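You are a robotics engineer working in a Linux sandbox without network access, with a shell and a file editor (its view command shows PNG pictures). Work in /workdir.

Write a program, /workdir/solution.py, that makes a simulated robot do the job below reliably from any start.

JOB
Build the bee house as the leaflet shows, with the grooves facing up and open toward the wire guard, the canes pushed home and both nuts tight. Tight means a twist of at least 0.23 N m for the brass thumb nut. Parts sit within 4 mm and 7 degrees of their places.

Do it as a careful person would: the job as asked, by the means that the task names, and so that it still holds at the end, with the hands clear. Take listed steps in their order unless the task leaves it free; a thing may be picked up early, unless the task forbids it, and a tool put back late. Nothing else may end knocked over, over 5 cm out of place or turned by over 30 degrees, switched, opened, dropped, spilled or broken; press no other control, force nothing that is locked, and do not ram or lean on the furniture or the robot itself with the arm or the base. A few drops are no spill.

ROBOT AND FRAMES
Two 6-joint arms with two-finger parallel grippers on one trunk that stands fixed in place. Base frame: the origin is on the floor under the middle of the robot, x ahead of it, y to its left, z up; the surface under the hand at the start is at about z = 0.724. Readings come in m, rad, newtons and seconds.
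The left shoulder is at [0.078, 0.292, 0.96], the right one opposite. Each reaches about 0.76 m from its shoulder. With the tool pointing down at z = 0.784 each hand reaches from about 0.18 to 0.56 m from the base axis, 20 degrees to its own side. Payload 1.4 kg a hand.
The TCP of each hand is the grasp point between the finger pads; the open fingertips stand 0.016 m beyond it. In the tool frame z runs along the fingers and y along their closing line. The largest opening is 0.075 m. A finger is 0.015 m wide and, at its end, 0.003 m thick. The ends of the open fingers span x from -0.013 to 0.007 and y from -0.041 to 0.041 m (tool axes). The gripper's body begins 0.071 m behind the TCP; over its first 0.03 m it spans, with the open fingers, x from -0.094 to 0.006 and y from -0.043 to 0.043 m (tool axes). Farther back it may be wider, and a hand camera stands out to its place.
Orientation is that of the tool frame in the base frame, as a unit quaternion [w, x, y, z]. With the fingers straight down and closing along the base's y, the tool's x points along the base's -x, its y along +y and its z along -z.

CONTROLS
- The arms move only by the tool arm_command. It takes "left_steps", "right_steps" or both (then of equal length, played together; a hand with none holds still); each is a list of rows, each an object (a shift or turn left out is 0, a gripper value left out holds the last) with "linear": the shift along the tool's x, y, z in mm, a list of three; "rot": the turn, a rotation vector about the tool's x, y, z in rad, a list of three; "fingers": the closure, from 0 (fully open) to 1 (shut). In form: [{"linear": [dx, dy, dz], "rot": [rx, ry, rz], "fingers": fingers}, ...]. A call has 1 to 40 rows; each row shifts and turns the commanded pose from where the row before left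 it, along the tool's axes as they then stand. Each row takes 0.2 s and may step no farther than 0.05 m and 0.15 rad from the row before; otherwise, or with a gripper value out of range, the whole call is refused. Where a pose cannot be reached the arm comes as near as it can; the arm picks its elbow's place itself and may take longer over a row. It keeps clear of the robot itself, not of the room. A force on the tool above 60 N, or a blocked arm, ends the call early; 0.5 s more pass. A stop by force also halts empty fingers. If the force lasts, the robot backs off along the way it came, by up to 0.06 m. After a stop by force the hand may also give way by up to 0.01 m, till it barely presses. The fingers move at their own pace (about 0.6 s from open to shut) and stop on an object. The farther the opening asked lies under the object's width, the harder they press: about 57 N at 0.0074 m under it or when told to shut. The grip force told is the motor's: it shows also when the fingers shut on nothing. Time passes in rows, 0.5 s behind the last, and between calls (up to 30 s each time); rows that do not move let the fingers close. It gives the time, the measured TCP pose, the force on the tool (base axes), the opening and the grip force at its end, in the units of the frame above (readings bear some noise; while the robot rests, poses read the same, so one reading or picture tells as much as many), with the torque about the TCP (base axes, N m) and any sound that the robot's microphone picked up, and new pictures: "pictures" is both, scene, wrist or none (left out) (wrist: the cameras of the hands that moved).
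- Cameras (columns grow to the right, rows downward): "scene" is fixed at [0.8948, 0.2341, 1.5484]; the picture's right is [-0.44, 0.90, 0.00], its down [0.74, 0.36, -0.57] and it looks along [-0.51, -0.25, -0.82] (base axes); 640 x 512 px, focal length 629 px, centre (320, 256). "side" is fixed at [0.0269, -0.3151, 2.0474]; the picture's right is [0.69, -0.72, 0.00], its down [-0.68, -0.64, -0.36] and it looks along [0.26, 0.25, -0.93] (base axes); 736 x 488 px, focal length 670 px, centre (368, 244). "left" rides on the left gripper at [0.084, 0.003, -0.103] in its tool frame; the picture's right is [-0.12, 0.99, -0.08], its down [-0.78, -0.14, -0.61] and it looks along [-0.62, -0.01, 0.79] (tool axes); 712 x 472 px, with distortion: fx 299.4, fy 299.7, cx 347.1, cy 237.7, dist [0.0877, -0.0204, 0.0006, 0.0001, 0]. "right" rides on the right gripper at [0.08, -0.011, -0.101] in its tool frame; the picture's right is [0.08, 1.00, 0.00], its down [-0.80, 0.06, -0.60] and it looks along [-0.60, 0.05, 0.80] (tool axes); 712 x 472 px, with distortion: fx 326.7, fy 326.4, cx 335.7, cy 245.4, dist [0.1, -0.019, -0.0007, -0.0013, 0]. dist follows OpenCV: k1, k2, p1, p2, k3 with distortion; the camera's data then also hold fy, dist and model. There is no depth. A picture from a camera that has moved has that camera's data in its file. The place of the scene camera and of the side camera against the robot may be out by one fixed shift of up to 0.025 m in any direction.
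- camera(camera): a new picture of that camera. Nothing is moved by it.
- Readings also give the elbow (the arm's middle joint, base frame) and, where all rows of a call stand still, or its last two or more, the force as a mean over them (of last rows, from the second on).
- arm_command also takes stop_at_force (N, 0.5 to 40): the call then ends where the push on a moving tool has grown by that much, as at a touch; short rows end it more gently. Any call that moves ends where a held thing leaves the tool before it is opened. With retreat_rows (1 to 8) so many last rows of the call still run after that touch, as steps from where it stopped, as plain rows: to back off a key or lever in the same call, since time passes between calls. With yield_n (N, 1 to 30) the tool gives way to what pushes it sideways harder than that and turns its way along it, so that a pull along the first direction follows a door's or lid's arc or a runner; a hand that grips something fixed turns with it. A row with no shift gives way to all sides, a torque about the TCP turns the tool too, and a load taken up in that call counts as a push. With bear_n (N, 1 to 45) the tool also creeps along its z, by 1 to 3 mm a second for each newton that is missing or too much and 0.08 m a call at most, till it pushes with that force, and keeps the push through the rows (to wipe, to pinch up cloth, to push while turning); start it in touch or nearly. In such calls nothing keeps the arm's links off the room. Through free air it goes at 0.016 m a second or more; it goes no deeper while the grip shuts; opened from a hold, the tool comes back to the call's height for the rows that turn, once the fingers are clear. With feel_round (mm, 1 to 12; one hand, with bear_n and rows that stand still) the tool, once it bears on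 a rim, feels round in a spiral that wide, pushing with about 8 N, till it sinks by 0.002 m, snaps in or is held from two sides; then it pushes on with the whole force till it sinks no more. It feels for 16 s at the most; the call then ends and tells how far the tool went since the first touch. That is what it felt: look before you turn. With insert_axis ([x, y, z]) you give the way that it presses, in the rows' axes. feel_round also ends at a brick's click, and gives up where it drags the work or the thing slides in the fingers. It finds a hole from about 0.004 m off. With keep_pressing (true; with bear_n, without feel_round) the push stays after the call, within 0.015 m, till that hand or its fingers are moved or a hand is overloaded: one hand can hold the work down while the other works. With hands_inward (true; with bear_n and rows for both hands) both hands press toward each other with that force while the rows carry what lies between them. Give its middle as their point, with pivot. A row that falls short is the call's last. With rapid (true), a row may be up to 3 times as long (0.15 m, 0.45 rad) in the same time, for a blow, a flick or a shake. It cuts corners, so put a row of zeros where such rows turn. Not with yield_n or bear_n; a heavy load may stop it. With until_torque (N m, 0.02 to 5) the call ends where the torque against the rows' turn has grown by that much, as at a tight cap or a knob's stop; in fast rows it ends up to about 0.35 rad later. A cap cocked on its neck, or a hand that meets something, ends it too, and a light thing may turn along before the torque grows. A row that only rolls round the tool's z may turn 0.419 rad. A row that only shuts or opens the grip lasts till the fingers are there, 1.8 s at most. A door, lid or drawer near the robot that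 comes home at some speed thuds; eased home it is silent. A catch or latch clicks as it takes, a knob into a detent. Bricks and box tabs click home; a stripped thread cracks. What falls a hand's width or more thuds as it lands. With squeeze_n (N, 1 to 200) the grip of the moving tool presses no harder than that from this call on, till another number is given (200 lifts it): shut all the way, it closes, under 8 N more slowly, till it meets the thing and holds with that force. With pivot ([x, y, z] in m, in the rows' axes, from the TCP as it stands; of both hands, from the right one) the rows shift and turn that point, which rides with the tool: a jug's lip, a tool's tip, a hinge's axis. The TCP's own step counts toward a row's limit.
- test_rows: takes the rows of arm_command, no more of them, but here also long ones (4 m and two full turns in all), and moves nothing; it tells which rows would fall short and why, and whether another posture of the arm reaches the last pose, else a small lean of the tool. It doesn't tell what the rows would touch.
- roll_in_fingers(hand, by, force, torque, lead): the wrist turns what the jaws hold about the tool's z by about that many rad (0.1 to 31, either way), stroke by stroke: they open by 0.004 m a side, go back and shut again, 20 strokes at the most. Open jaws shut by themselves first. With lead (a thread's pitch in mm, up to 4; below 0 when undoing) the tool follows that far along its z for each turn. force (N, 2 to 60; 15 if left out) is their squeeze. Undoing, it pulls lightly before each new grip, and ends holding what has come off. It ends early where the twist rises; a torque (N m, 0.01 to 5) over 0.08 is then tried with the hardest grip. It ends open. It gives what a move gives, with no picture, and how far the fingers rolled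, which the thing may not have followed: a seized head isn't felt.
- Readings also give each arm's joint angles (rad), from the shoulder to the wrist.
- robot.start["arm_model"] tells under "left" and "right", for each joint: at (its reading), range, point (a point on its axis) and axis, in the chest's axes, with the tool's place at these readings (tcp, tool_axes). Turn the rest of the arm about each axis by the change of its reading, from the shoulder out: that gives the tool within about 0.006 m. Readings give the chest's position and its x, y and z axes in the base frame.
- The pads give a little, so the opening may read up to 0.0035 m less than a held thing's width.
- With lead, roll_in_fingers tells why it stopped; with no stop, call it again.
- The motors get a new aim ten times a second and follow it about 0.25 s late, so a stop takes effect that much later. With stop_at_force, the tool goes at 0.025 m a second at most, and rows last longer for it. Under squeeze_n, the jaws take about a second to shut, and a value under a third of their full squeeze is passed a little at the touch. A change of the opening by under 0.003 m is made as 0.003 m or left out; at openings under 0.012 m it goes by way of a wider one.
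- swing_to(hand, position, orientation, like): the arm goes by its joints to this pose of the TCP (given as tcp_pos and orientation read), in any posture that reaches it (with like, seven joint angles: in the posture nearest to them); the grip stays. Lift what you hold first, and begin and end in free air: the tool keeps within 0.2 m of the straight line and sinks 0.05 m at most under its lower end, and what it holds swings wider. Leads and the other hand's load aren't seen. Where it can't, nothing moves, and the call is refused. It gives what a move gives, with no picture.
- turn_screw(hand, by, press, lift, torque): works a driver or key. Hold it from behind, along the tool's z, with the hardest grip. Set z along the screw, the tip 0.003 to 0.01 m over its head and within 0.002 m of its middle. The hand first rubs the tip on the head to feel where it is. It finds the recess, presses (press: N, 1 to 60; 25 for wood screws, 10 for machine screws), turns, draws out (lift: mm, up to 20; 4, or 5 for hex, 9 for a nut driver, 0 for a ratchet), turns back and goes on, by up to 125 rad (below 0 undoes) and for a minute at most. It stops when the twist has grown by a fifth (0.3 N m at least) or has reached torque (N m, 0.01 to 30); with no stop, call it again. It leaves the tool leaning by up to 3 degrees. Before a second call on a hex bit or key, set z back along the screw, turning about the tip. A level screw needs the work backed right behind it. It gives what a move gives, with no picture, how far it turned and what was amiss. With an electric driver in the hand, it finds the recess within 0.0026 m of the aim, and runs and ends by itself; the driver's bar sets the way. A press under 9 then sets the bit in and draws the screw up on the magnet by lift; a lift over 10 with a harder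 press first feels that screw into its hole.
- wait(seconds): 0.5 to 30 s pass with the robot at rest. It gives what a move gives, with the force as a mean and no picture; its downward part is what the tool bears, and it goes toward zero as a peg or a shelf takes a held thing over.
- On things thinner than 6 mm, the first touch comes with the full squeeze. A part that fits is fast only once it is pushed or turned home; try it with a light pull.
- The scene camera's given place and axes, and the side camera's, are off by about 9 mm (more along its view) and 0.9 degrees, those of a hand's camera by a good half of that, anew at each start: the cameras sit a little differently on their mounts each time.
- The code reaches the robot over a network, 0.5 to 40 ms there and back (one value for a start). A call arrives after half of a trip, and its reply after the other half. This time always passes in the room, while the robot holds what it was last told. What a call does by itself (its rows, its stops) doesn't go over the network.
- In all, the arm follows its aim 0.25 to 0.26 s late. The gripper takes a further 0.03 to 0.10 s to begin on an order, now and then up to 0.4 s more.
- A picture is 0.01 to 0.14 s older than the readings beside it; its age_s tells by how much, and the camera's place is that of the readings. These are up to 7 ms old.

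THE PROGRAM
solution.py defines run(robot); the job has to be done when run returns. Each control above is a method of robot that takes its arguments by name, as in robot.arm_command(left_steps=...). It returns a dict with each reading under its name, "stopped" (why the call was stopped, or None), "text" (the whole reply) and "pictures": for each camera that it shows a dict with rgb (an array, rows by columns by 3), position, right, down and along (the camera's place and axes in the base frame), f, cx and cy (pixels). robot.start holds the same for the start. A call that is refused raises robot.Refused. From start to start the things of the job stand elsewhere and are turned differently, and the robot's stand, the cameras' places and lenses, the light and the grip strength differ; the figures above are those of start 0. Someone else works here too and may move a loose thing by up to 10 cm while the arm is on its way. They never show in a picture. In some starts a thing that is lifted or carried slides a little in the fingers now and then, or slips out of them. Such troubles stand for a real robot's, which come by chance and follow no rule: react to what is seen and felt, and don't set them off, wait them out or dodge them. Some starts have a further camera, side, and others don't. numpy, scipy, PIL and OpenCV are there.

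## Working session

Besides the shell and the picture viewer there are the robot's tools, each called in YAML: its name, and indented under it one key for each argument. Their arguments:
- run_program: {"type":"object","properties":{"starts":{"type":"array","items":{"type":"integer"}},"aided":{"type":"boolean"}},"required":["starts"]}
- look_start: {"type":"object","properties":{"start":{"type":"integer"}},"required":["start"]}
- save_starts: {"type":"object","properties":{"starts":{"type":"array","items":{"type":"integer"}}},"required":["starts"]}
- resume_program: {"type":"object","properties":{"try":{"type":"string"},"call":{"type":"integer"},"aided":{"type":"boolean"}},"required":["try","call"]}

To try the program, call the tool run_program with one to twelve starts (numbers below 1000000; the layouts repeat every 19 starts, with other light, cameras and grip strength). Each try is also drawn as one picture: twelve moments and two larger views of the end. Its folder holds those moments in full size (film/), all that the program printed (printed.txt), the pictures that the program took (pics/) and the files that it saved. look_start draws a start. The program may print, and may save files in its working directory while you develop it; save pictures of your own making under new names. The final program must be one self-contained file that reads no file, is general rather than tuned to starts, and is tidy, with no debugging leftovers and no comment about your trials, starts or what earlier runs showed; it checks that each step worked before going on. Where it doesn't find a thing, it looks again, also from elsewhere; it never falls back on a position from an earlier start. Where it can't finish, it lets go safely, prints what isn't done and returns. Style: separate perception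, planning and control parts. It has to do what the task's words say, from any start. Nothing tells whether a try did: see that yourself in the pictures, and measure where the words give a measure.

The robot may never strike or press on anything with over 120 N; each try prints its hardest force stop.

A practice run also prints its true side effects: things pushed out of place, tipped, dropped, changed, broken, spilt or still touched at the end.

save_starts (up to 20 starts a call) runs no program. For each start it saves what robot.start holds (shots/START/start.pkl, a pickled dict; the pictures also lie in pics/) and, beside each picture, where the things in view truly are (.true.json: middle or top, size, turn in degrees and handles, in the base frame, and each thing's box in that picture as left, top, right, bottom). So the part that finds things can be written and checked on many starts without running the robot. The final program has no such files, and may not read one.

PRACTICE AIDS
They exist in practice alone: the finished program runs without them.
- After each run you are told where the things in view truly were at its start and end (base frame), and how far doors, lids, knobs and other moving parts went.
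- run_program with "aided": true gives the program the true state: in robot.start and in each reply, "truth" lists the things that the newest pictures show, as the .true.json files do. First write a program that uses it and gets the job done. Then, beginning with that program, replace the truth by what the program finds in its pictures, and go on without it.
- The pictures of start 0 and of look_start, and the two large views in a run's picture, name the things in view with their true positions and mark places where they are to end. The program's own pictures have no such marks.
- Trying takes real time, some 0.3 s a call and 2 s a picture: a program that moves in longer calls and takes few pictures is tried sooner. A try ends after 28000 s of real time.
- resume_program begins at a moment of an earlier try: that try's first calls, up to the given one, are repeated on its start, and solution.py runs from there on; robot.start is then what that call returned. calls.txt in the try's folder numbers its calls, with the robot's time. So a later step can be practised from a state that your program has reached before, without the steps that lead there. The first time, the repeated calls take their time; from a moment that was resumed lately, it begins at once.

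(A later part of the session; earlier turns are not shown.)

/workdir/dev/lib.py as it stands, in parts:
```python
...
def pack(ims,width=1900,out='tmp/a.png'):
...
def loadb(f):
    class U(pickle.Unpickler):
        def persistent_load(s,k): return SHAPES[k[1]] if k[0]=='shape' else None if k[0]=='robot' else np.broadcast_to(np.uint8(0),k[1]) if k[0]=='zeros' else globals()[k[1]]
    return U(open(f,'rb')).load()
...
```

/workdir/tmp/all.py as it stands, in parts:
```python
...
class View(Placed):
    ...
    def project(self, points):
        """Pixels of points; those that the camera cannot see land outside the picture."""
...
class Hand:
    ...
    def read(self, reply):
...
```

```bash
cd /workdir && cat src/30_perception.py src/60_hand.py; cat dev/rec.py dev/lib.py dev/dry.py dev/e10.py
```

```text
# =============================================================================
# Perception: pictures, edge fitting and searching
# =============================================================================

def camera_pose(picture):
    axes = np.column_stack([picture["right"], picture["down"], picture["along"]])
    return rigid(Rotation.from_matrix(axes).as_matrix(), 1000 * np.asarray(picture["position"]))


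def sample(image, pixels):
    pixels = pixels.astype(np.float32)
    flat = pixels.reshape(len(pixels), -1, 2)
    return cv2.remap(image, flat, None, cv2.INTER_LINEAR).reshape(pixels.shape[:-1] + image.shape[2:])


def blocked(planes, eye, points, margin):
    """Which points lie behind one of the solids with these face planes, grown by the margin."""
    if not len(points):
        return np.zeros(0, bool)
    hull = np.r_[[eye], corners(points.min(0), points.max(0))]
    planes = planes[(planes[..., :3] @ hull.T + planes[..., 3:] < margin).any(2).all(1)]
    start = (planes[..., :3] @ eye + planes[..., 3] - margin)[..., None]
    end = planes[..., :3] @ points.T + planes[..., 3:] - margin
    with np.errstate(divide="ignore", invalid="ignore"):
        crossing = start / (start - end)
    enter = np.where(start > 0, np.where(end < 0, crossing, 2.0), 0.0).max(1)
    leave = np.where((start <= 0) & (end > 0), crossing, 1.0).min(1)
    return (enter < leave).any(0)


def edge_field(colours):
    """Edge direction (as a doubled angle) and brightness slope, both levelling off at strong edges, and hue."""
    scale = 1 / (cv2.blur(colours[..., 0], (3, 3)) + 40)[..., None]
    dx, dy = (cv2.Sobel(colours, -1, *order, scale=0.125) * scale for order in ((0, 1), (1, 0)))
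    xx, xy, yy = (np.einsum("ijk,ijk->ij", a, b) for a, b in ((dx, dx), (dx, dy), (dy, dy)))
    energy = xx + yy + 0.045 ** 2
    return np.dstack([(xx - yy) / energy, 2 * xy / energy, dx[..., 0] / energy ** 0.5, dy[..., 0] / energy ** 0.5,
                      colours[..., 1:] * scale])


class View(Placed):
    """A picture of a wrist camera, with the pose of the camera and the gripper in front of it."""

    def __init__(self, picture, arm, joints, width, other_arm=NO_SOLIDS):
        super().__init__(arm.tool(joints) @ arm.mount())
        self.rgb, self.arm, self.joints = np.asarray(picture["rgb"], np.uint8), arm, joints
        self.gripper, self.other_arm = face_planes(gripper_solids(width)), face_planes(other_arm)
        self.chest = face_planes(CHEST_SOLID[None])
        self.focal = picture["f"]
        self.matrix = np.array([[self.focal, 0, picture["cx"]], [0, picture.get("fy", self.focal), picture["cy"]],
                                [0, 0, 1.0]])
        self.distortion = np.array(picture.get("dist", np.zeros(5)), float)
        self.bracket = inverse(arm.nominal_tool(joints)) @ camera_pose(picture)

    @property
    def eye(self):
        return self.pose[:3, 3]

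    @property
    def robot(self):
        """The face planes of those parts of the robot that may be in the picture."""
        return np.concatenate([self.gripper @ self.arm.mount() @ inverse(self.pose), self.other_arm, self.chest])

    def project(self, points):
        """Pixels of points; those that the camera cannot see land outside the picture."""
        local = transform(inverse(self.pose), points)
        depth = np.maximum(local[..., 2], 1.0)
        x, y = local[..., 0] / depth, local[..., 1] / depth
        k1, k2, p1, p2, k3 = self.distortion
        square = x * x + y * y
        bounded = np.minimum(square, 2.5)
        radial = 1 + bounded * (k1 + bounded * (k2 + bounded * k3))
        bent = np.stack([x * radial + 2 * p1 * x * y + p2 * (square + 2 * x * x),
                         y * radial + 2 * p2 * x * y + p1 * (square + 2 * y * y)], -1)
        pixels = bent * np.diag(self.matrix)[:2] + self.matrix[:2, 2]
        return np.where(((local[..., 2] > 20) & (square < 2.5))[..., None], pixels, -100.0)

    def inside(self, pixels, border=3):
        return ((pixels > border) & (pixels < np.array(self.rgb.shape[1::-1]) - 1 - border)).all(-1)

    def shows(self, points, hiders):
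        hidden = blocked(np.concatenate([self.robot, hiders]), self.eye, points, 0.7)
        return self.inside(self.project(points)) & ~hidden

    def rays(self, pixels):
        """Directions of pixels in the camera's frame, with a depth of one."""
        flat = cv2.undistortPointsIter(np.reshape(pixels, (-1, 1, 2)).astype(float), self.matrix, self.distortion,
                                       None, None, (cv2.TERM_CRITERIA_COUNT, 12, 0))
        return np.column_stack([flat[:, 0], np.ones(len(flat))])

    @cached_property
    def colours(self):
        """Brightness and two colour differences, lightly smoothed."""
        mix = np.float32([[0.3, 0.5, 0.2], [0.9, -0.9, 0], [0.45, 0.45, -0.9]])
        return cv2.GaussianBlur(self.rgb.astype(np.float32) @ mix.T, (0, 0), 0.6)

    @cached_property
    def field(self):
        return cv2.GaussianBlur(edge_field(self.colours)[..., :4], (0, 0), 1.2)

    @cached_property
    def clear(self):
        """Mask of the pixels that the gripper leaves free."""
        mask = np.ones(self.rgb.shape[:2], np.uint8)
        rows, columns = np.mgrid[:mask.shape[0]:4, :mask.shape[1]:4]
        far = transform(self.pose, 1000 * self.rays(np.stack([columns, rows], -1)))
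        free = ~blocked(self.robot, self.eye, far, 2.0)
        return cv2.resize(free.reshape(rows.shape).astype(np.uint8), mask.shape[::-1], interpolation=cv2.INTER_NEAREST)


def visible_edges(part, view, hiders):
    """The edge samples of a part that a view shows."""
    edges = part.edges
    sight = unit(view.eye - edges["point"])
    edges["point"] += edges["radius"][:, None] * unit(np.cross(edges["tangent"], sight))
    facing = np.maximum(dot(edges["face"], sight), dot(edges["other"], sight))
    shown = (facing > np.where(edges["dark"].any(1), 0.17, 0.02)) | (edges["radius"] != 0)
    shown &= (np.abs(dot(edges["tangent"], sight)) < 0.985) & view.inside(view.project(edges["point"]))
    edges = edges[shown]
    for planes, margin in ((part.planes, -0.2), (view.robot, 0.7), (hiders, 0.7)):
        edges = edges[~blocked(planes, view.eye, edges["point"], margin)]
    return edges


def match_edges(edges, view, reach):
    """For each edge sample the picture's best edge within reach (px): its pixel, offset, trust and share."""
    pixels = view.project(edges["point"])
    along = (view.project(edges["point"] + 0.1 * edges["tangent"]) - pixels) * 10
    share = edges["weight"] * np.minimum(1.0, norm(along) * edges["length"] / 3)
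    along = unit(along)
    across = along[:, ::-1] * [1, -1]
    polarity = np.sign(dot(view.project(edges["point"] + 0.1 * edges["dark"]) - pixels, across))
    offsets = np.arange(-reach - 1.5, reach + 1.6, 0.5)
    grid = pixels[:, None, None] + offsets[:, None, None] * across[:, None, None] \
        + np.array([-1.0, 0, 1])[:, None] * along[:, None, None]
    patch = sample(view.colours, grid)
    profile = patch.mean(2)
    slope = (profile[:, 3:] - profile[:, :-3]) / 1.5
    drift = norm(patch[:, :, 2] - patch[:, :, 0]) / 2
    strength = norm(slope) * (slope[..., 0] * polarity[:, None] <= 0)
    offsets = (offsets[3:] + offsets[:-3])[1:-1] / 2
    before, peak, after = strength[:, :-2], strength[:, 1:-1], strength[:, 2:]
    contrast = np.maximum(peak - drift[:, 2:-3], 0) / (profile[:, 2:-3, 0] + 40)
    trust = (peak >= before) * (peak > after) * contrast ** 2 / (contrast ** 2 + 0.025 ** 2)
    best = np.arange(len(edges)), np.argmax(trust * contrast ** 0.3 * np.exp(-(offsets / reach) ** 2), 1)
    bend = np.minimum(before[best] - 2 * peak[best] + after[best], -1e-6)
    offset = offsets[best[1]] + np.clip(0.25 * (before[best] - after[best]) / bend, -0.25, 0.25)
    return pixels + offset[:, None] * across, offset, trust[best], share


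def seek(item, parts, views, others, spreads):
    """Moves a part or a view to where the parts' edges agree best with the pictures, by a narrowing random search."""
    chance, scale = np.random.default_rng(0), np.r_[spreads[:3], np.radians(spreads[3:])]
    samples = []
    for view in views:
        edges = np.concatenate([visible_edges(part, view, face_planes(solids_of(others, part))) for part in parts])
        share = np.cumsum(edges["weight"] * edges["length"] / norm(edges["point"] - view.eye) ** 2)
        if len(edges) > 5:
            samples.append((view, edges[np.searchsorted(share, (np.arange(160) + 0.5) / 160 * share[-1])]))
    best = np.zeros((1, 6))
    for count, width in ((900, 1.0), (25, 0.25), (15, 0.1)):
        steps = np.r_[best, (best + width * chance.normal(size=(count, *best.shape)) * (scale > 0)).reshape(-1, 6)]
        moves = item.pose @ twist(steps * scale * (-1 if item in views else 1)) @ inverse(item.pose)
        score = -0.004 * dot(steps, steps)
        for view, edges in samples:
            start = view.project(edges["point"])
            u, v = unit(view.project(edges["point"] + 0.1 * edges["tangent"]) - start).T
            dark = np.sign(dot(view.project(edges["point"] + 0.1 * edges["dark"]) - start, np.c_[-v, u]))
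            plain = 1 - 0.6 * np.abs(dark)
            pattern = np.c_[plain * (u * u - v * v), -2 * plain * u * v, -0.8 * dark * u, 0.8 * dark * v]
            score += dot(sample(view.field, view.project(transform(moves, edges["point"]))), pattern).mean(1)
        best = steps[np.argsort(-score)[:16]]
    item.local = item.local @ twist(best[0] * scale)


class Fit:
    """Moves parts, and cameras too, until the parts' edges lie on the edges in the pictures.

    `spreads` tells for each part or view that may move how far it may be (mm and degrees, in its own
    frame) from its present pose, or from that in `priors`; `others` are the parts that may hide them.
    """

    def __init__(self, parts, views, others, spreads, reaches=(4, 3, 2, 1, 0.5, 0.5), priors=None):
        self.parts, self.views, self.others = parts, views, others
        self.free = list(spreads)
        self.priors = [priors[item] if priors else item.local for item in self.free]
        self.stiffness = np.concatenate([np.r_[s[:3], np.radians(s[3:])] for s in spreads.values()]) ** -2.0
        for reach in reaches:
            self.improve(reach)

    def block(self, item):
        index = self.free.index(item)
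        return slice(6 * index, 6 * index + 6)

    def improve(self, reach):
        table = [np.zeros((0, len(self.stiffness) + 3))]
        self.seen = dict.fromkeys(self.parts, 0.0)
        self.found = dict.fromkeys(self.parts, 0.0)
        for part in self.parts:
            hiders = face_planes(solids_of(self.others, part))
            for view in self.views:
                edges = visible_edges(part, view, hiders)
                if not len(edges):
                    continue
                sight = edges["point"] - view.eye
                span = np.clip(np.ceil(2 * reach * view.focal / np.median(norm(sight))) / 2, 1.5, 16)
                pixels, offset, trust, share = match_edges(edges, view, span)
                normal = unit(np.cross(rotate(view.pose, view.rays(pixels)), edges["tangent"]))
                normal *= (view.focal / dot(sight, view.pose[:3, 2]))[:, None]
                row = np.zeros((len(edges), len(self.stiffness)))
                for item, sign in ((part, 1), (part.parent, 1), (view, -1)):
                    if item in self.free:
                        back = inverse(item.pose)
                        local, lever = rotate(back, normal), transform(back, edges["point"])
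                        row[:, self.block(item)] += sign * np.c_[local, np.cross(lever, local)]
                table.append(np.column_stack([row, dot(normal, sight), trust * share, np.full(len(row), span)]))
                self.seen[part] += share.sum()
                self.found[part] += np.sum(share * trust * np.exp(-(offset / 1.2) ** 4))
        table = np.concatenate(table)
        rows, (errors, weights, spans) = table[:, :-3], table[:, -3:].T
        moved = np.concatenate([untwist(inverse(prior) @ item.local) for prior, item in zip(self.priors, self.free)])
        step = np.zeros(len(moved))
        for scale in np.outer([1.0, 0.6, 0.4, 0.35], spans):
            weighted = rows.T * (weights / (1 + ((errors + rows @ step) / scale) ** 2) ** 2 / np.maximum(scale, 0.8) ** 2)
            self.covariance = np.linalg.inv(weighted @ rows + np.diag(self.stiffness))
            step = -self.covariance @ (weighted @ errors + self.stiffness * moved)
        for item in self.free:
            item.local = item.local @ twist(step[self.block(item)])

    def quality(self, part, unseen=0.0):
        """The share of the visible edges of a part, and of what it carries, that the pictures confirm."""
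        family = [other for other in self.parts if part in (other, other.parent)]
        return (sum(map(self.found.get, family)) + 5 * unseen) / (sum(map(self.seen.get, family)) + 5)


class EdgeMap:
    """The edges and colours of some views, drawn onto one level plane; shapes are searched for in it."""

    CELL, RIM = 1.5, 85

    def __init__(self, views, height, low, high):
        self.origin = np.asarray(low, float)
        self.size = np.ceil((np.asarray(high) - low) / self.CELL).astype(int)
        xs, ys = (np.float32(start + self.CELL * np.arange(-self.RIM, count + self.RIM))
                  for start, count in zip(self.origin, self.size))
        plane = np.array([[0, self.CELL, xs[0]], [self.CELL, 0, ys[0]], [0, 0, height], [0, 0, 1]])
        total = np.zeros((len(xs), len(ys), 6), np.float32)
        weight = np.full(total.shape[:2], 0.1, np.float32)
        for view in views:
            pixels, _ = cv2.initUndistortRectifyMap(view.matrix, view.distortion, np.eye(3),
                                                    np.linalg.inv(inverse(view.pose)[:3] @ plane),
                                                    weight.shape[::-1], cv2.CV_32FC2)
            (x, y, z), (a, b, c) = view.eye.tolist(), view.pose[:3, 2].tolist()
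            square = (xs[:, None] - x) ** 2 + (ys - y) ** 2 + float(height - z) ** 2
            depth = a * (xs[:, None] - x) + b * (ys - y) + c * float(height - z)
            usable = (3.5 * depth * np.abs(depth) > square) * sample(view.clear, pixels)
            share = np.clip(float(view.focal * (z - height)) / square, 0, 0.8) ** 2 * cv2.erode(usable, np.ones((5, 5)))
            total += share[..., None] * edge_field(sample(view.colours, pixels))
            weight += share
        field = total / weight[..., None]
        angles = np.radians(np.arange(24, dtype=np.float32) * 15)
        plain = [field[..., 0] * np.cos(2 * a) + field[..., 1] * np.sin(2 * a) for a in angles[:12]]
        signed = [0.4 * plain[i % 12] - 0.8 * (field[..., 2] * np.cos(a) + field[..., 3] * np.sin(a))
                  for i, a in enumerate(angles)]
        self.layers = [np.round(60 * layer).astype(np.int16) for layer in plain + signed]
        self.hues = field[..., 4:] - cv2.blur(field[..., 4:], (150, 150))
< truncated lines 269-422 >
...px,off,tr,sh=match_edges(e,v,1.5)
            for u,o,t in zip(v.project(e['point'])*2+.5,off,tr): cv2.circle(im,tuple(int(round(a*8)) for a in u),9,(255,0,0) if abs(o)<1 and t>.4 else (0,0,255),-1,cv2.LINE_AA,3)
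        cv2.imwrite(f'o{len(_LOG)-1:04d}_{h.side[0]}.jpg',im[::-1,::-1],[cv2.IMWRITE_JPEG_QUALITY,85])
class Rec:
    def __init__(s,robot):
        s._r=robot;s.start=robot.start;s.Refused=robot.Refused;s.log=_LOG;s.log.append(('start',{},s.strip(robot.start)));s.spent=0
    def strip(s,r):
        if not isinstance(r,dict): return r
        r=dict(r);P={}
        for k,v in (r.get('pictures') or {}).items():
            P[k]={a:b for a,b in v.items() if a!='rgb'};P[k]['file']=f'k{len(s.log):04d}_{k}.jpg'
            cv2.imwrite(P[k]['file'],np.asarray(v['rgb'],np.uint8)[...,::-1],[cv2.IMWRITE_JPEG_QUALITY,96,cv2.IMWRITE_JPEG_SAMPLING_FACTOR,cv2.IMWRITE_JPEG_SAMPLING_FACTOR_444])
        r['pictures']=P
        return r
    def __getattr__(s,name):
        f=getattr(s._r,name)
        def call(**kw):
            t=_tm.time();r=f(**kw);s.spent+=_tm.time()-t;s.log.append((name,kw,s.strip(r)));return r
        return call
    def dump(s): _pk.dump(s.log,open('rec.pkl','wb'))
class _P(_pk.Pickler):
    def persistent_id(s,o):
        if isinstance(o,Shape): return ('shape',o.name)
        if isinstance(o,Rec): return ('robot','')
        if isinstance(o,type) and globals().get(o.__name__) is o and o.__module__==Shape.__module__: return ('class',o.__name__)
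        if isinstance(o,np.ndarray) and o.size>100000: return ('zeros',o.shape)
def save(b,name=None):
    with open(f'state{len(_LOG)-1}.pkl','wb') as f: _P(f).dump(b)
def load(path,robot):
    shapes={v.name:v for v in list(globals().values()) if isinstance(v,Shape)}
    class U(_pk.Unpickler):
        def persistent_load(s,k): return shapes[k[1]] if k[0]=='shape' else robot if k[0]=='robot' else np.broadcast_to(np.uint8(0),k[1]) if k[0]=='zeros' else globals()[k[1]]
    return U(open(path,'rb')).load()
def run(robot):
    robot=Rec(robot);t0=_tm.time()
    try: main(robot)
    except Exception: trace(_tb.format_exc(-2));print('CRASH')
    finally: robot.dump();print('real',round(_tm.time()-t0),'in calls',round(robot.spent),'calls',len(_LOG))
import glob,os,sys,pickle,json,time
for _f in sorted(glob.glob('/workdir/src/*.py')): exec(compile(open(_f).read(),_f,'exec'))
import tools
VERBOSE=False
def trace(*a):
    if VERBOSE: print(*a)
np.set_printoptions(precision=2,suppress=True,linewidth=200)
def overlay(view,parts,others=None,scale=2,crop=True,match=False):
    im=cv2.resize(view.rgb[...,::-1],None,fx=scale,fy=scale,interpolation=cv2.INTER_CUBIC);allp=[]
    for p in parts:
        so=np.concatenate([np.zeros((0,8,3))]+[o.solids for o in (others if others is not None else parts) if o is not p])
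        e=visible_edges(p,view,so)
        if not len(e): continue
        uv=(view.project(e['point'])+.5)*scale-.5;allp.append(uv)
        px,off,tr,sh=match_edges(e,view,1.5)
        for u,o,t in zip(uv,off,tr): cv2.circle(im,tuple(int(round(a*8)) for a in u),9,(255,0,0) if abs(o)<1 and t>.4 else (0,0,255),-1,cv2.LINE_AA,3)
    if crop and allp:
        a=np.concatenate(allp);lo=np.maximum(a.min(0)-40,0).astype(int);hi=(a.max(0)+40).astype(int);im=im[lo[1]:hi[1],lo[0]:hi[0]]
    return im[::-1,::-1].copy()
def pack(ims,width=1900,out='tmp/a.png'):
    rows=[[]];w=0
    for i in ims:
        if w+i.shape[1]>width and rows[-1]: rows.append([]);w=0
        rows[-1].append(i);w+=i.shape[1]+4
    M=np.zeros((sum(max(i.shape[0] for i in r)+4 for r in rows),max(sum(i.shape[1]+4 for i in r) for r in rows),3),np.uint8);y=0
    for r in rows:
        x=0
        for i in r: M[y:y+i.shape[0],x:x+i.shape[1]]=i;x+=i.shape[1]+4
        y+=max(i.shape[0] for i in r)+4
    cv2.imwrite(out,M)
def truth(s):
    things={}
    for f in glob.glob(f'/workdir/shots/{s}/pics/*.true.json'):
        for t in json.load(open(f))['things']: things[(t['name'],tuple(t['centre']))]=t
    return list(things.values())
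class FakeRobot:
    def __init__(s,start): s.start=start
def load_views(run,n=99):
    L=tools.rec(run);R=FakeRobot(L[0][2]);H={s:Hand(R,s) for s in ('left','right')};V=[]
    for name,kw,r in L[:n+1]:
        for s,h in H.items():
            if s+'_tcp_pos' in r: h.read(r)
            if s in (r.get('pictures') or {}): V.append(View(r['pictures'][s],h.arm,h.joints,h.width))
    return H,V
def srun(s): return ('013' if s<10 else '014')+f'_start{s}'
def survey_data(s,redo=False):
    H,V=load_views(srun(s));f=f'/workdir/tmp/cal{s}.pkl'
    if redo or not os.path.exists(f):
        C=Calibration(V);good=np.bincount(C.point_of,C.misfit<1)>=3
        pickle.dump(([(h.arm.errors,h.arm.bracket) for h in H.values()],[v.pose for v in V],C.table,C.points[good],np.bincount(C.view_of,C.misfit<1).astype(int),C.state),open(f,'wb'))
    E,P,table,pts,cnt,state=pickle.load(open(f,'rb'))
    for h,e in zip(H.values(),E): h.arm.errors,h.arm.bracket=e
    for v,p in zip(V,P): v.pose=p
    return H,V,table,pts,cnt,state
def ortho(V,height,low=(100,-620),high=(800,560),cell=1.5):
    g=np.mgrid[high[0]:low[0]:-cell,high[1]:low[1]:-cell];P=np.dstack([*g,np.full(g.shape[1:],height)])
    tot=np.zeros(P.shape);W=np.zeros(P.shape[:2])
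    for v in V:
        px=v.project(P);si=v.eye-P;w=(si[...,2]/dot(si,si)*300)**8*v.inside(px)*(sample(v.clear,px)>0)
        tot+=w[...,None]*sample(v.rgb,px);W+=w
    im=(tot/(W[...,None]+1e-12)).astype(np.uint8)[...,::-1].copy()
    return im,(lambda p:np.stack([(high[1]-np.asarray(p)[...,1])/cell,(high[0]-np.asarray(p)[...,0])/cell],-1))
def drawpart(im,to,p,txt='',col=(255,0,0)):
    b=p.shape.bounds;c=transform(p.pose,[[b[0,0],b[0,1],0],[b[1,0],b[0,1],0],[b[1,0]+10,0,0],[b[1,0],b[1,1],0],[b[0,0],b[1,1],0]])
    cv2.polylines(im,[(to(c)*8).astype(np.int32)],True,col,1,cv2.LINE_AA,3)
    if txt: cv2.putText(im,txt,tuple((to(p.pose[:3,3])-[16,0]).astype(int)),0,0.45,(0,0,0),3);cv2.putText(im,txt,tuple((to(p.pose[:3,3])-[16,0]).astype(int)),0,0.45,(255,255,255),1)
SHAPES={v.name:v for v in list(globals().values()) if isinstance(v,Shape)}
def load_room(s):
    H,V=load_views(srun(s));E,P,table,parts,clutter=pickle.load(open(f'/workdir/tmp/room{s}.pkl','rb'))
    for h,e in zip(H.values(),E): h.arm.errors,h.arm.bracket=e
    for v,p in zip(V,P): v.pose=p
    R=Room.__new__(Room);R.table=table;R.parts=[Part(SHAPES[n],p) for n,p in parts];R.clutter=clutter;R.sightings={}
    return H,V,R
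def drawroom(V,R,cell=2.0,txt=''):
    im,to=ortho(V,R.table+12,(120,-680),(860,580),cell)
    for p in R.parts: drawpart(im,to,p)
    for c in R.clutter: cv2.rectangle(im,tuple(to(c[0]).astype(int)),tuple(to(c[7]).astype(int)),(0,0,255),1)
    cv2.putText(im,str(txt),(5,25),0,0.9,(0,255,255),2)
    return im
def load_state(run,n=None):
    d=sorted(glob.glob(f'/workdir/runs/{run}*'))[-1]
    f=f'{d}/state{n}.pkl' if n is not None else max(glob.glob(d+'/state*.pkl'),key=lambda p:int(p.split('state')[1][:-4]))
    class U(pickle.Unpickler):
        def persistent_load(s,k): return SHAPES[k[1]] if k[0]=='shape' else None if k[0]=='robot' else np.broadcast_to(np.uint8(0),k[1]) if k[0]=='zeros' else globals()[k[1]]
    return U(open(f,'rb')).load()
def moves(run):
    """(side, aim joints, reached joints, last two aim steps, reply)"""
    L=tools.rec(run,False);out=[]
    def T(r,s): return rigid(Rotation.from_quat(r[s+'_orientation'],scalar_first=True).as_matrix(),1000*np.array(r[s+'_tcp_pos']))
    for s in ('left','right'):
        K=Kinematics(s);aim=T(L[0][2],s);st=np.zeros(6)
        for i,(n,kw,r) in enumerate(L):
            if s+'_steps' not in kw: continue
            for row in kw[s+'_steps']:
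                q0=K.nominal_joints(aim);aim=aim@twist(np.r_[row.get('linear',[0,0,0]),row.get('rot',[0,0,0])].astype(float));st=np.clip(st+(K.nominal_joints(aim)-q0)/.006,-1,1)
            if r['stopped']: aim=T(r,s);continue
            out.append((s,i,K.nominal_joints(aim),K.nominal_joints(T(r,s)),st,(T(r,s)-aim)[:3,3],r))
    return out
def view_at(run,n,b):
    d=os.path.basename(sorted(glob.glob(f'/workdir/runs/{run}*'))[-1]);L=tools.rec(d,False);P=L[n][2]['pictures'];side=[k for k in P if k in('left','right')][0];p=P[side];p['rgb']=cv2.imread(p['file'])[...,::-1].copy()
    h=b.hands[side=='right'];h.read([r for _,_,r in L[:n+1] if side+'_tcp_pos' in r][-1])
    return View(p,h.arm,h.joints,h.width)
def rectify(v,frame,xs,ys,res=0.2):
    g=np.mgrid[xs[1]:xs[0]:-res,ys[1]:ys[0]:-res];P=transform(frame,np.dstack([*g,0*g[0]]).reshape(-1,3)).reshape(*g.shape[1:],3)
    im=cv2.remap(v.rgb[...,::-1].copy(),v.project(P).astype(np.float32),None,cv2.INTER_CUBIC)
    for x in range(int(np.ceil(xs[0]/10))*10,xs[1],10): r=int((xs[1]-x)/res);cv2.line(im,(0,r),(8,r),(0,0,255));cv2.putText(im,str(x),(10,r+4),0,.4,(0,0,255));im[r,::6]=(0,0,255)
    for y in range(int(np.ceil(ys[0]/10))*10,ys[1],10): r=int((ys[1]-y)/res);cv2.putText(im,str(y),(r-8,14),0,.4,(0,0,255));im[::6,min(r,im.shape[1]-1)]=(0,0,255)
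    return im
def loadb(f):
    class U(pickle.Unpickler):
        def persistent_load(s,k): return SHAPES[k[1]] if k[0]=='shape' else None if k[0]=='robot' else np.broadcast_to(np.uint8(0),k[1]) if k[0]=='zeros' else globals()[k[1]]
    return U(open(f,'rb')).load()
def why(b,hand,tool,width,*left):
    ob=np.concatenate([b.planner.obstacles(hand.held,*left),b.planner.other(hand).solids]);q=hand.arm.joints(tool);S=arm_solids(hand.arm,q,tool,width,hand.load)
    g=np.array([gaps(S[:,None],x[None]) for x in ob]);i,j=np.unravel_index(g.argmin(),g.shape)
    return f'gap {g.min():.1f} own {j} vs {ob[i].mean(0).round()} margin {hand.arm.margin(q):.2f} q {q}'
exec(open('dev/lib.py').read())
import traceback
def save(b): pass
class FR:
    class Refused(Exception): pass
    def __init__(s,b): s.b=b;s.aim={h.side:h.reading for h in b.hands};s.w={h.side:75. for h in b.hands};s.n=0;s.want=0;s.tq=0
    def arm_command(s,**kw):
        s.n+=1;r={}
        for h in s.b.hands:
            k=h.side
            for row in kw.get(k+'_steps',[]):
                s.aim[k]=s.aim[k]@twist(np.r_[row.get('linear',[0,0,0]),row.get('rot',[0,0,0])].astype(float))
                if 'fingers' in row: s.w[k]=max(75*(1-row['fingers']),s.want)
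            q=h.arm.nominal_joints(s.aim[k])-h.lead
            if h.held: q=q-(h.pressing(q,Z*h.held.shape.weight)-q)
            T=h.arm.nominal_tool(np.clip(q,h.arm.LOW,h.arm.HIGH))
            r.update({k+'_orientation':Rotation.from_matrix(T[:3,:3]).as_quat(scalar_first=True),k+'_tcp_pos':T[:3,3]/1000,k+'_width':s.w[k]/1000,k+'_force':[0,0,0],k+'_wrist_torque':[0,0,s.tq]})
        return r
class FF:
    def quality(s,p,unseen=0): return .85
class Dry(Builder):
    def look(s,hands,doubts):
        for h in hands: h.view.pose=h.pose@h.arm.mount()
        for p,d in doubts.items():
            p.direction_proof=9
            if p.shape is NUT and d is ON_THREAD: p.local=shift(z=-min(3,p.local[2,3]-114))@p.local
            elif not p.parent: p.local=p.local@pose(*s.rng.normal(size=2)*.7,0,s.rng.normal()*.3)
        return FF()
    def grip(s,h,p,g):
        s.robot.want=GRASPS[p.shape].width-1
        try: super().grip(h,p,g)
        finally: s.robot.want=0
    def pick(s,h,p,g):
        super().pick(h,p,g);p.local=p.local@pose(*s.rng.normal(size=6)*((1.5,.3,1,.5,1,.5) if p.shape is not NUT else (.5,.5,1,0,0,0)))
    def turn(s,h,t,firm):
        s.robot.want=22;s.robot.tq=.4
        try: return super().turn(h,t,firm)
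        finally: s.robot.want=0
    def bring_floor_near(s,place):
        super().bring_floor_near(place);s.floor.local=shift(*s.rng.normal(size=2)*(8,2))@s.floor.local@pose(yaw=s.rng.normal()*2);OUT.append('@%d,%d,%d'%tuple(coordinates(s.floor.pose)[[0,1,3]]))
    def search(s,shape,near=None): s.room.parts.append(Part(shape,pose(*HIDDEN[:2],s.room.table,HIDDEN[2])));return s.room.parts[-1]
def trace(*a):
    k=a[0].strip()
    if k=='PLAN': OUT.append(''.join(x[0] for x in a[1].split()).upper()+a[2][0]+(f'({a[3]:.0f})' if a[3]>6 else ''))
    elif k=='SETBACK': OUT.append('!!'+str(a[1]))
    elif k in('slide','stroke'): OUT.append(k)
    elif k=='floor path' and a[3]<0: OUT.append(f'gap{a[3]:.0f}')
    elif k=='nut' and OUT[-1]!=f'n{a[1][0]}{a[2]}': OUT.append(f'n{a[1][0]}{a[2]}')
if __name__=='__main__':
  for arg in sys.argv[1:]:
    s=int(arg)%19;b=loadb(f'tmp/b{s}.pkl');b.__class__=Dry;b.rng=np.random.default_rng(int(arg));b.planner.chance=np.random.default_rng(int(arg));b.robot=FR(b);b.steps=leaflet_steps();b.planner.ground=Planner(b.room,b.hands).ground;OUT=[];t=time.time()
    if s==11: u=[u for u in truth(11) if 'dark' in u['name'] and u['centre'][1]<-.4][0];HIDDEN=(u['centre'][0]*1000-17,u['centre'][1]*1000+2,u['yaw']+90)
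    for h in b.hands: h.robot=b.robot;h.aim=h.reading
    try: b.build();b.withdraw();res='OK'
    except Setback as e:
        res='FAIL';src=open('dev/rec.py').read();_pk=pickle;Rec=FR;exec(src[src.index('class _P('):src.index('def save(')]);b.__class__=Builder;_P(open(f'tmp/f{s}.pkl','wb')).dump(b)
    except Exception: res='CRASH '+traceback.format_exc(-2)
    print(arg,res,b.robot.n,f'{time.time()-t:.0f}s',' '.join(k+(f'x{n}' if n>1 else '') for k,n in ((k,len(list(g))) for k,g in itertools.groupby(OUT))),flush=True)
def main(robot):
    b=Builder(robot);rng=np.random.default_rng(int(abs(b.floor.pose[0,3])*100));R=b.room;P=b.planner;out=[]
    goals={g.shape:g for gs in b.steps for g in gs}
    for shape in [NUT,PALE_TRAY,DARK_TRAY,CANE,BLOCK,NUT,PALE_TRAY,DARK_TRAY,CANE,BLOCK,DARK_TRAY,PALE_TRAY,SHORT_WALL,LONG_WALL,ROOF]:
        try:
            G=GRASPS[shape];opts=[(P.taking(h,p,p.pose,G.tools)+G.costs,h,p) for h in b.hands for p in R.all(shape)]
            if not opts: continue
            c,hand,part=min(opts,key=lambda o:o[0].min())
            if c.min()>12: continue
            b.pick(hand,part,G.tools[c.argmin()])
            b.park(P.other(hand))
            tool=shift(*(np.r_[280,rng.uniform(-250,250),hand.pose[2,3]+70]-hand.pose[:3,3]))@hand.pose
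            way=P.route(hand,tool,hand.width)
            rows=hand.rows(hand.paced(way,220)) if way is not None else [{},{}]
            k=int(rng.integers(0,min(5,len(rows))));rows[k]['fingers']=0;rows=rows[:k+3]
            try: hand.command(rows)
            except Setback: pass
            hand.aim=hand.reading;hand.held=None;part.attach(None);R.parts.remove(part);near=part.middle[:2]
            trace('DROP',shape.name,k,part.middle)
            ghosts=[Part(shape,pose(*near+o,R.table)) for o in itertools.product((-70,0,70),repeat=2)];V=[]
            for number in range(3):
                for h in sorted(b.hands,key=lambda h:norm(h.arm.base[:2]-near)):
                    if b.watch(h,ghosts[4].middle,ghosts,skip=6*number,height=160):
                        b.look([h],{});V.append((len(_LOG)-1,h.view));break
            b.dropped=(shape,near,V);save(b)
        except Setback as e: trace('SETBACK',e)
```

```bash
cd /workdir && sed -n 266,300p src/30_perception.py; cat src/60_hand.py; head -20 dev/rec.py
```

```text
                  for i, a in enumerate(angles)]
        self.layers = [np.round(60 * layer).astype(np.int16) for layer in plain + signed]
        self.hues = field[..., 4:] - cv2.blur(field[..., 4:], (150, 150))

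    def search(self, shape):
        """The places (x, y, yaw, score) of a shape whose level lies in this plane, the likeliest first."""
        edges = shape.edges
        edges = edges[(np.abs(edges["point"][:, 2] - shape.level) < 1) & (np.abs(edges["tangent"][:, 2]) < 0.1)]
        share = np.cumsum(edges["weight"] * edges["length"])
        edges = edges[np.searchsorted(share, (np.arange(140) + 0.5) / 140 * share[-1])]
        signed = edges["dark"].any(1)
        across = np.where(signed[:, None], edges["dark"], np.cross(edges["tangent"], Z))
        facing = np.degrees(np.arctan2(across[:, 1], across[:, 0]))
        points = np.concatenate([edges["point"] + edges["radius"][:, None] * across, 0.92 * edges["point"][::3]])
        tint = np.round(60 * np.clip(8 * self.hues @ np.float32(shape.hue), -1, 1)).astype(np.int16)
        yaws = np.arange(0, 360 / shape.symmetry, 170 / norm(points[:, :2]).max()) if shape.symmetry else [0.0]
        best, best_yaw = np.zeros(self.size, np.int16), np.zeros(self.size, np.float32)
        for yaw in yaws:
            cells = np.round(rotate(pose(yaw=yaw), points)[:, :2] / self.CELL).astype(int) + self.RIM
            sector = np.round((facing + yaw) / 15).astype(int)
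            layers = [self.layers[index] for index in np.where(signed, 12 + sector % 24, sector % 12)]
            score = np.zeros(self.size, np.int16)
            for (i, j), layer in itertools.zip_longest(cells, layers, fillvalue=tint):
                score += layer[i:i + self.size[0], j:j + self.size[1]]
            best_yaw[score > best] = yaw
            np.maximum(best, score, out=best)
        peaks = np.argwhere((best == ndimage.maximum_filter(best, 9)) & (best > 1700))
        peaks = peaks[np.argsort(-best[tuple(peaks.T)])]
        return [(*(self.origin + self.CELL * peak), best_yaw[tuple(peak)], best[tuple(peak)] / 8400) for peak in peaks]


# =============================================================================
# Control: the hands
# =============================================================================

class Hand:
    """One arm with its gripper: turns paths of the true tool pose into rows, and keeps the readings."""

    FRICTION = np.array([0.003, 0.007, 0.002, 0.0005, 0.0035, 0.002])
    STIFFNESS = np.array([80.0, 80, 80, 10, 10, 10])

    def __init__(self, robot, side):
        self.robot, self.side = robot, side
        self.arm = Kinematics(side)
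        self.held, self.drift = None, np.eye(4)
        self.lead = np.zeros(6)
        self.read(robot.start)
        self.aim = self.wanted = self.reading
        self.arm.bracket = inverse(self.reading) @ camera_pose(robot.start["pictures"][side])
        self.view = View(robot.start["pictures"][side], self.arm, self.joints, self.width)

    def read(self, reply):
        side = self.side
        turn = Rotation.from_quat(reply[side + "_orientation"], scalar_first=True)
        self.reading = rigid(turn.as_matrix(), 1000 * np.array(reply[side + "_tcp_pos"]))
        self.joints = self.arm.nominal_joints(self.reading)
        self.width = 1000 * reply[side + "_width"]
        self.force, self.torque = np.array(reply[side + "_force"]), reply[side + "_wrist_torque"][2]
        self.picture = (reply.get("pictures") or {}).get(side)
        self.stopped = reply.get("stopped") or "hand out of reach" in reply.get("text", "")
        if self.stopped:
            self.aim = self.reading

    @property
    def pose(self):
        return self.drift @ self.arm.tool(self.joints)

    @property
    def load(self):
        return placed(self.held.local, self.held.shape.solids) if self.held else NO_SOLIDS

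    @property
    def solids(self):
        return arm_solids(self.arm, self.joints, self.pose, self.width)

    def joints_for(self, tools):
        return self.arm.joints(inverse(self.drift) @ tools)

    def paced(self, joints, speed):
        """A path of joint angles cut into the steps of single rows, with a gentle start and end."""
        tools = self.arm.nominal_tool(joints)
        steps = untwist(inverse(tools[:-1]) @ tools[1:])
        distance = np.r_[0, np.cumsum(np.maximum(norm(steps[:, :3]), 330 * norm(steps[:, 3:])) + 1e-6)]
        clock = np.linspace(0, 1, int(7.5 * distance[-1] / speed) + 3)
        eased = distance[-1] * clock ** 2 * (3 - 2 * clock)
        return np.column_stack([np.interp(eased, distance, angles) for angles in joints.T])

    def pressing(self, joints, force):
        """The aims for the soft joints at which the fingertips push with a force."""
        return joints + self.arm.torques(joints, force) / self.STIFFNESS

    def rows(self, path):
        """Rows along a path of joint angles, leading each joint by what its friction and the load hold back."""
        rows, self.wanted = [], self.arm.nominal_tool(path[-1])
        for before, after in itertools.pairwise(self.pressing(path, Z * (self.held.shape.weight if self.held else 0))):
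            self.lead = np.clip(self.lead + 4 * (after - before), -self.FRICTION, self.FRICTION)
            target = self.arm.nominal_tool(after + self.lead)
            step = untwist(inverse(self.aim) @ target)
            count = int(max(norm(step[:3]) / 49, norm(step[3:]) / 0.148)) + 1
            for aim in self.aim @ twist(np.outer(np.arange(1, count + 1) / count, step)):
                step = untwist(inverse(self.aim) @ aim)
                rows.append({"linear": step[:3].tolist(), "rot": step[3:].tolist()})
                self.aim = twist(untwist(aim))
        return rows

    def command(self, rows, picture=False, **options):
        for start in range(0, len(rows), 40):
            last = start + 40 >= len(rows)
            self.read(self.robot.arm_command(**{self.side + "_steps": rows[start:start + 40]},
                                             pictures="wrist" if picture and last else "none", **options))
            if self.stopped:
                raise Setback(f"the {self.side} hand was held up")

    def play(self, joints, speed=None, width=None, **options):
        """Moves along a path of joint angles; without a speed, each of its steps takes one row."""
        rows = self.rows(self.paced(joints, speed) if speed else joints) + [{"linear": [0, 0, 0]}]
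        if width is not None:
            rows[0]["fingers"] = 1 - width / OPEN
        self.command(rows, **options)

    def trim(self):
        """Learns from how far off the hand has come to rest after a move through free air."""
        miss = untwist(inverse(self.wanted) @ self.reading)
        self.aim = self.aim @ twist(miss * np.clip(norm(miss[:3]) / 10, 0.35, 1))
        trace("    trim", self.side[0], (self.reading - self.wanted)[:3, 3], np.degrees(miss[3:]))

    def fly(self, joints, width, **options):
        self.drift = np.eye(4)
        self.play(joints, 220, width, **options)
        self.trim()

    def glide(self, *tools, speed=80, force=(0, 0, 0), **options):
        """Moves the tool along straight lines through these poses, pushing on what it touches with a force."""
        way = np.concatenate([straight(*pair) for pair in itertools.pairwise([self.pose, *tools])])
        self.play(np.r_[[self.joints], self.pressing(self.joints_for(way), force)], speed, **options)

    def set_width(self, width, **options):
        self.command([{"fingers": float(np.clip(1 - width / OPEN, 0, 1))}], **options)

import pickle as _pk, time as _tm, os as _os, traceback as _tb
np.set_printoptions(precision=2,suppress=True,linewidth=200)
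_LOG=[]
def _fmt(a):
    if isinstance(a,np.ndarray): return '['+' '.join(f'{v:.1f}' if abs(v)>=1 else f'{v:.2f}' for v in a.ravel())+']'
    if isinstance(a,(float,np.floating)): return f'{a:.2f}'
    return str(a)
def trace(*a):
    with open('trace.txt','a') as f: f.write(f'{max(len(_LOG)-1,0)} '+' '.join(map(_fmt,a))+'\n')
def trace_look(b,hands,focus,fit):
    held=[h.held for h in hands if h.held]
    trace('    look',*[x for h in hands for x in (h.side[0],(h.pose-h.arm.tool(h.joints))[:3,3])],*[f"{'*' if p in focus or p in held else ''}{p.shape.name[:2]+p.shape.name[-2:]}:{fit.quality(p):.2f}/{fit.seen[p]:.0f}" for p in fit.parts[:5]])
    for h in hands:
        v=h.view;im=cv2.resize(v.rgb[...,::-1],None,fx=2,fy=2,interpolation=cv2.INTER_CUBIC)
        for p in fit.parts:
            e=visible_edges(p,v,face_planes(solids_of(b.room.parts,p)))
            if not len(e): continue
            px,off,tr,sh=match_edges(e,v,1.5)
            for u,o,t in zip(v.project(e['point'])*2+.5,off,tr): cv2.circle(im,tuple(int(round(a*8)) for a in u),9,(255,0,0) if abs(o)<1 and t>.4 else (0,0,255),-1,cv2.LINE_AA,3)
```

```bash
cd /workdir && for s in 1 4 12 18; do echo "== $s"; grep -E "DROP|SETBACK" runs/047_start$s/trace.txt | cut -c1-90; ls runs/047_start$s | grep state | tr '\n' ' '; done; cat runs/047_start*/trace.txt | grep worth | awk '{print $NF}' | sort -n | awk '{a[NR]=$1} END{print NR, a[1],a[int(NR*.05)],a[int(NR*.1)],a[int(NR*.25)],a[int(NR*.5)]}'
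```

```text
== 1
14 DROP nut 0 [445.2 411.9 768.6]
21 SETBACK the pale tray has been moved
27 DROP dark tray 1 [310.1 -67.9 785.7]
36 DROP cane 1 [583.0 209.6 776.0]
41 SETBACK the bores of the cane block are not to be seen
46 DROP nut 0 [486.0 300.0 770.7]
54 DROP pale tray 1 [373.6 300.1 788.2]
62 DROP dark tray 4 [356.4 -11.1 799.1]
71 DROP cane 1 [602.4 252.7 776.6]
79 DROP cane block 0 [291.7 98.3 826.6]
88 DROP dark tray 4 [276.9 -235.8 831.9]
103 SETBACK the right hand was held up
108 DROP short wall 2 [371.7 -227.7 923.2]
116 DROP long wall 0 [487.6 -188.3 905.2]
125 DROP roof 4 [504.7 121.5 848.6]
state111.pkl state119.pkl state128.pkl state18.pkl state30.pkl state39.pkl state49.pkl state57.pkl state65.pkl state74.pkl state82.pkl state91.pkl == 4
14 DROP nut 4 [279.5 163.3 840.2]
23 DROP pale tray 0 [319.8 -207.5 809.7]
31 DROP dark tray 3 [288.7 -182.0 832.6]
40 DROP cane 4 [511.1 53.5 801.2]
48 DROP cane block 0 [395.0 72.1 786.5]
56 DROP nut 4 [692.8 113.4 810.8]
63 DROP pale tray 2 [405.4 145.7 793.5]
72 DROP dark tray 4 [295.7 -342.2 796.6]
81 DROP cane 0 [610.6 146.8 785.0]
89 DROP cane block 2 [291.8 20.1 838.2]
98 DROP dark tray 0 [310.6 -220.6 817.1]
104 SETBACK the pale tray has been moved
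109 DROP short wall 1 [465.5 -338.9 895.9]
117 SETBACK the grasp of the long wall failed
state101.pkl state112.pkl state17.pkl state26.pkl state34.pkl state43.pkl state51.pkl state58.pkl state66.pkl state75.pkl state84.pkl state92.pkl == 12
14 DROP nut 1 [314.0 242.2 822.0]
22 DROP pale tray 4 [476.3 230.9 799.1]
32 DROP dark tray 3 [362.4 -75.2 807.2]
41 DROP cane 1 [562.7 312.9 832.9]
49 DROP cane block 2 [295.1 190.8 847.5]
57 DROP nut 0 [491.9 384.4 782.4]
66 DROP pale tray 0 [362.0 -270.4 780.6]
74 DROP dark tray 0 [357.1 -96.1 785.5]
83 DROP cane 1 [561.3 350.7 810.5]
91 DROP cane block 4 [339.0 -32.3 825.4]
101 DROP dark tray 4 [280.3 66.6 844.9]
110 DROP pale tray 1 [337.9 -28.1 804.6]
119 DROP short wall 0 [518.0 -223.6 898.5]
127 DROP long wall 0 [507.3 -173.6 914.4]
136 DROP roof 3 [488.2 195.4 852.2]
state104.pkl state113.pkl state122.pkl state130.pkl state139.pkl state17.pkl state26.pkl state35.pkl state44.pkl state52.pkl state60.pkl state69.pkl state77.pkl state86.pkl state95.pkl == 18
14 DROP nut 4 [464.6 329.2 804.5]
22 DROP pale tray 0 [352.0 332.7 770.9]
31 DROP dark tray 4 [283.0 -246.8 834.1]
40 DROP cane 3 [492.7 214.7 781.5]
49 DROP cane block 1 [335.7 -453.7 769.5]
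53 SETBACK the left hand was held up
59 DROP pale tray 2 [374.9 -127.1 782.9]
68 DROP dark tray 3 [337.2 145.5 812.8]
76 DROP cane 4 [426.8 132.3 801.3]
83 SETBACK the bores of the cane block are not to be seen
89 DROP dark tray 2 [286.0 -29.7 833.4]
98 DROP pale tray 0 [295.0 -45.6 806.9]
105 SETBACK the right hand was held up
111 DROP long wall 2 [487.7 -188.0 942.7]
120 DROP roof 3 [452.4 95.5 857.0]
state101.pkl state114.pkl state123.pkl state17.pkl state25.pkl state34.pkl state43.pkl state52.pkl state62.pkl state71.pkl state80.pkl state92.pkl 226 51.95 603.14 863.86 1267.53 1679.64
```

```bash
cd /workdir && cat > tmp/drops.py <<'EOF'
exec(open('dev/lib.py').read())
def drops(starts=(1,4,12,18)):
    for s in starts:
        d=f'runs/047_start{s}'
        for n in sorted(int(p.split('state')[1][:-4]) for p in glob.glob(d+'/state*.pkl')):
            b=loadb(f'{d}/state{n}.pkl');shape,near,V=b.dropped;views=[]
            for k,v in V:
                f=glob.glob(f'{d}/k{k:04d}_*.jpg')[0];v.rgb=cv2.imread(f)[...,::-1].copy()
                for a in ('colours','field','clear'): v.__dict__.pop(a,None)
                views.append(v)
            yield s,n,b,shape,near,views
EOF
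cat > tmp/v1.py <<'EOF'
exec(open('tmp/drops.py').read())
want=sys.argv[1].split(',');ims=[]
for s,n,b,shape,near,views in drops():
    if not any(w==shape.name for w in want) or not views: continue
    v=views[0];c=v.project(np.r_[near,b.room.table]);r=int(sys.argv[2])
    im=cv2.getRectSubPix(v.rgb[...,::-1].copy(),(2*r,2*r),tuple(map(float,c)))[::-1,::-1].copy()
    im=cv2.resize(im,(300,300));cv2.putText(im,f'{s}/{n} {shape.name}',(3,15),0,.5,(0,255,255),1);ims.append(im)
pack(ims,1830)
EOF
./py tmp/v1.py "nut,roof,short wall,long wall,cane" 150
```

```text
(no output)
```

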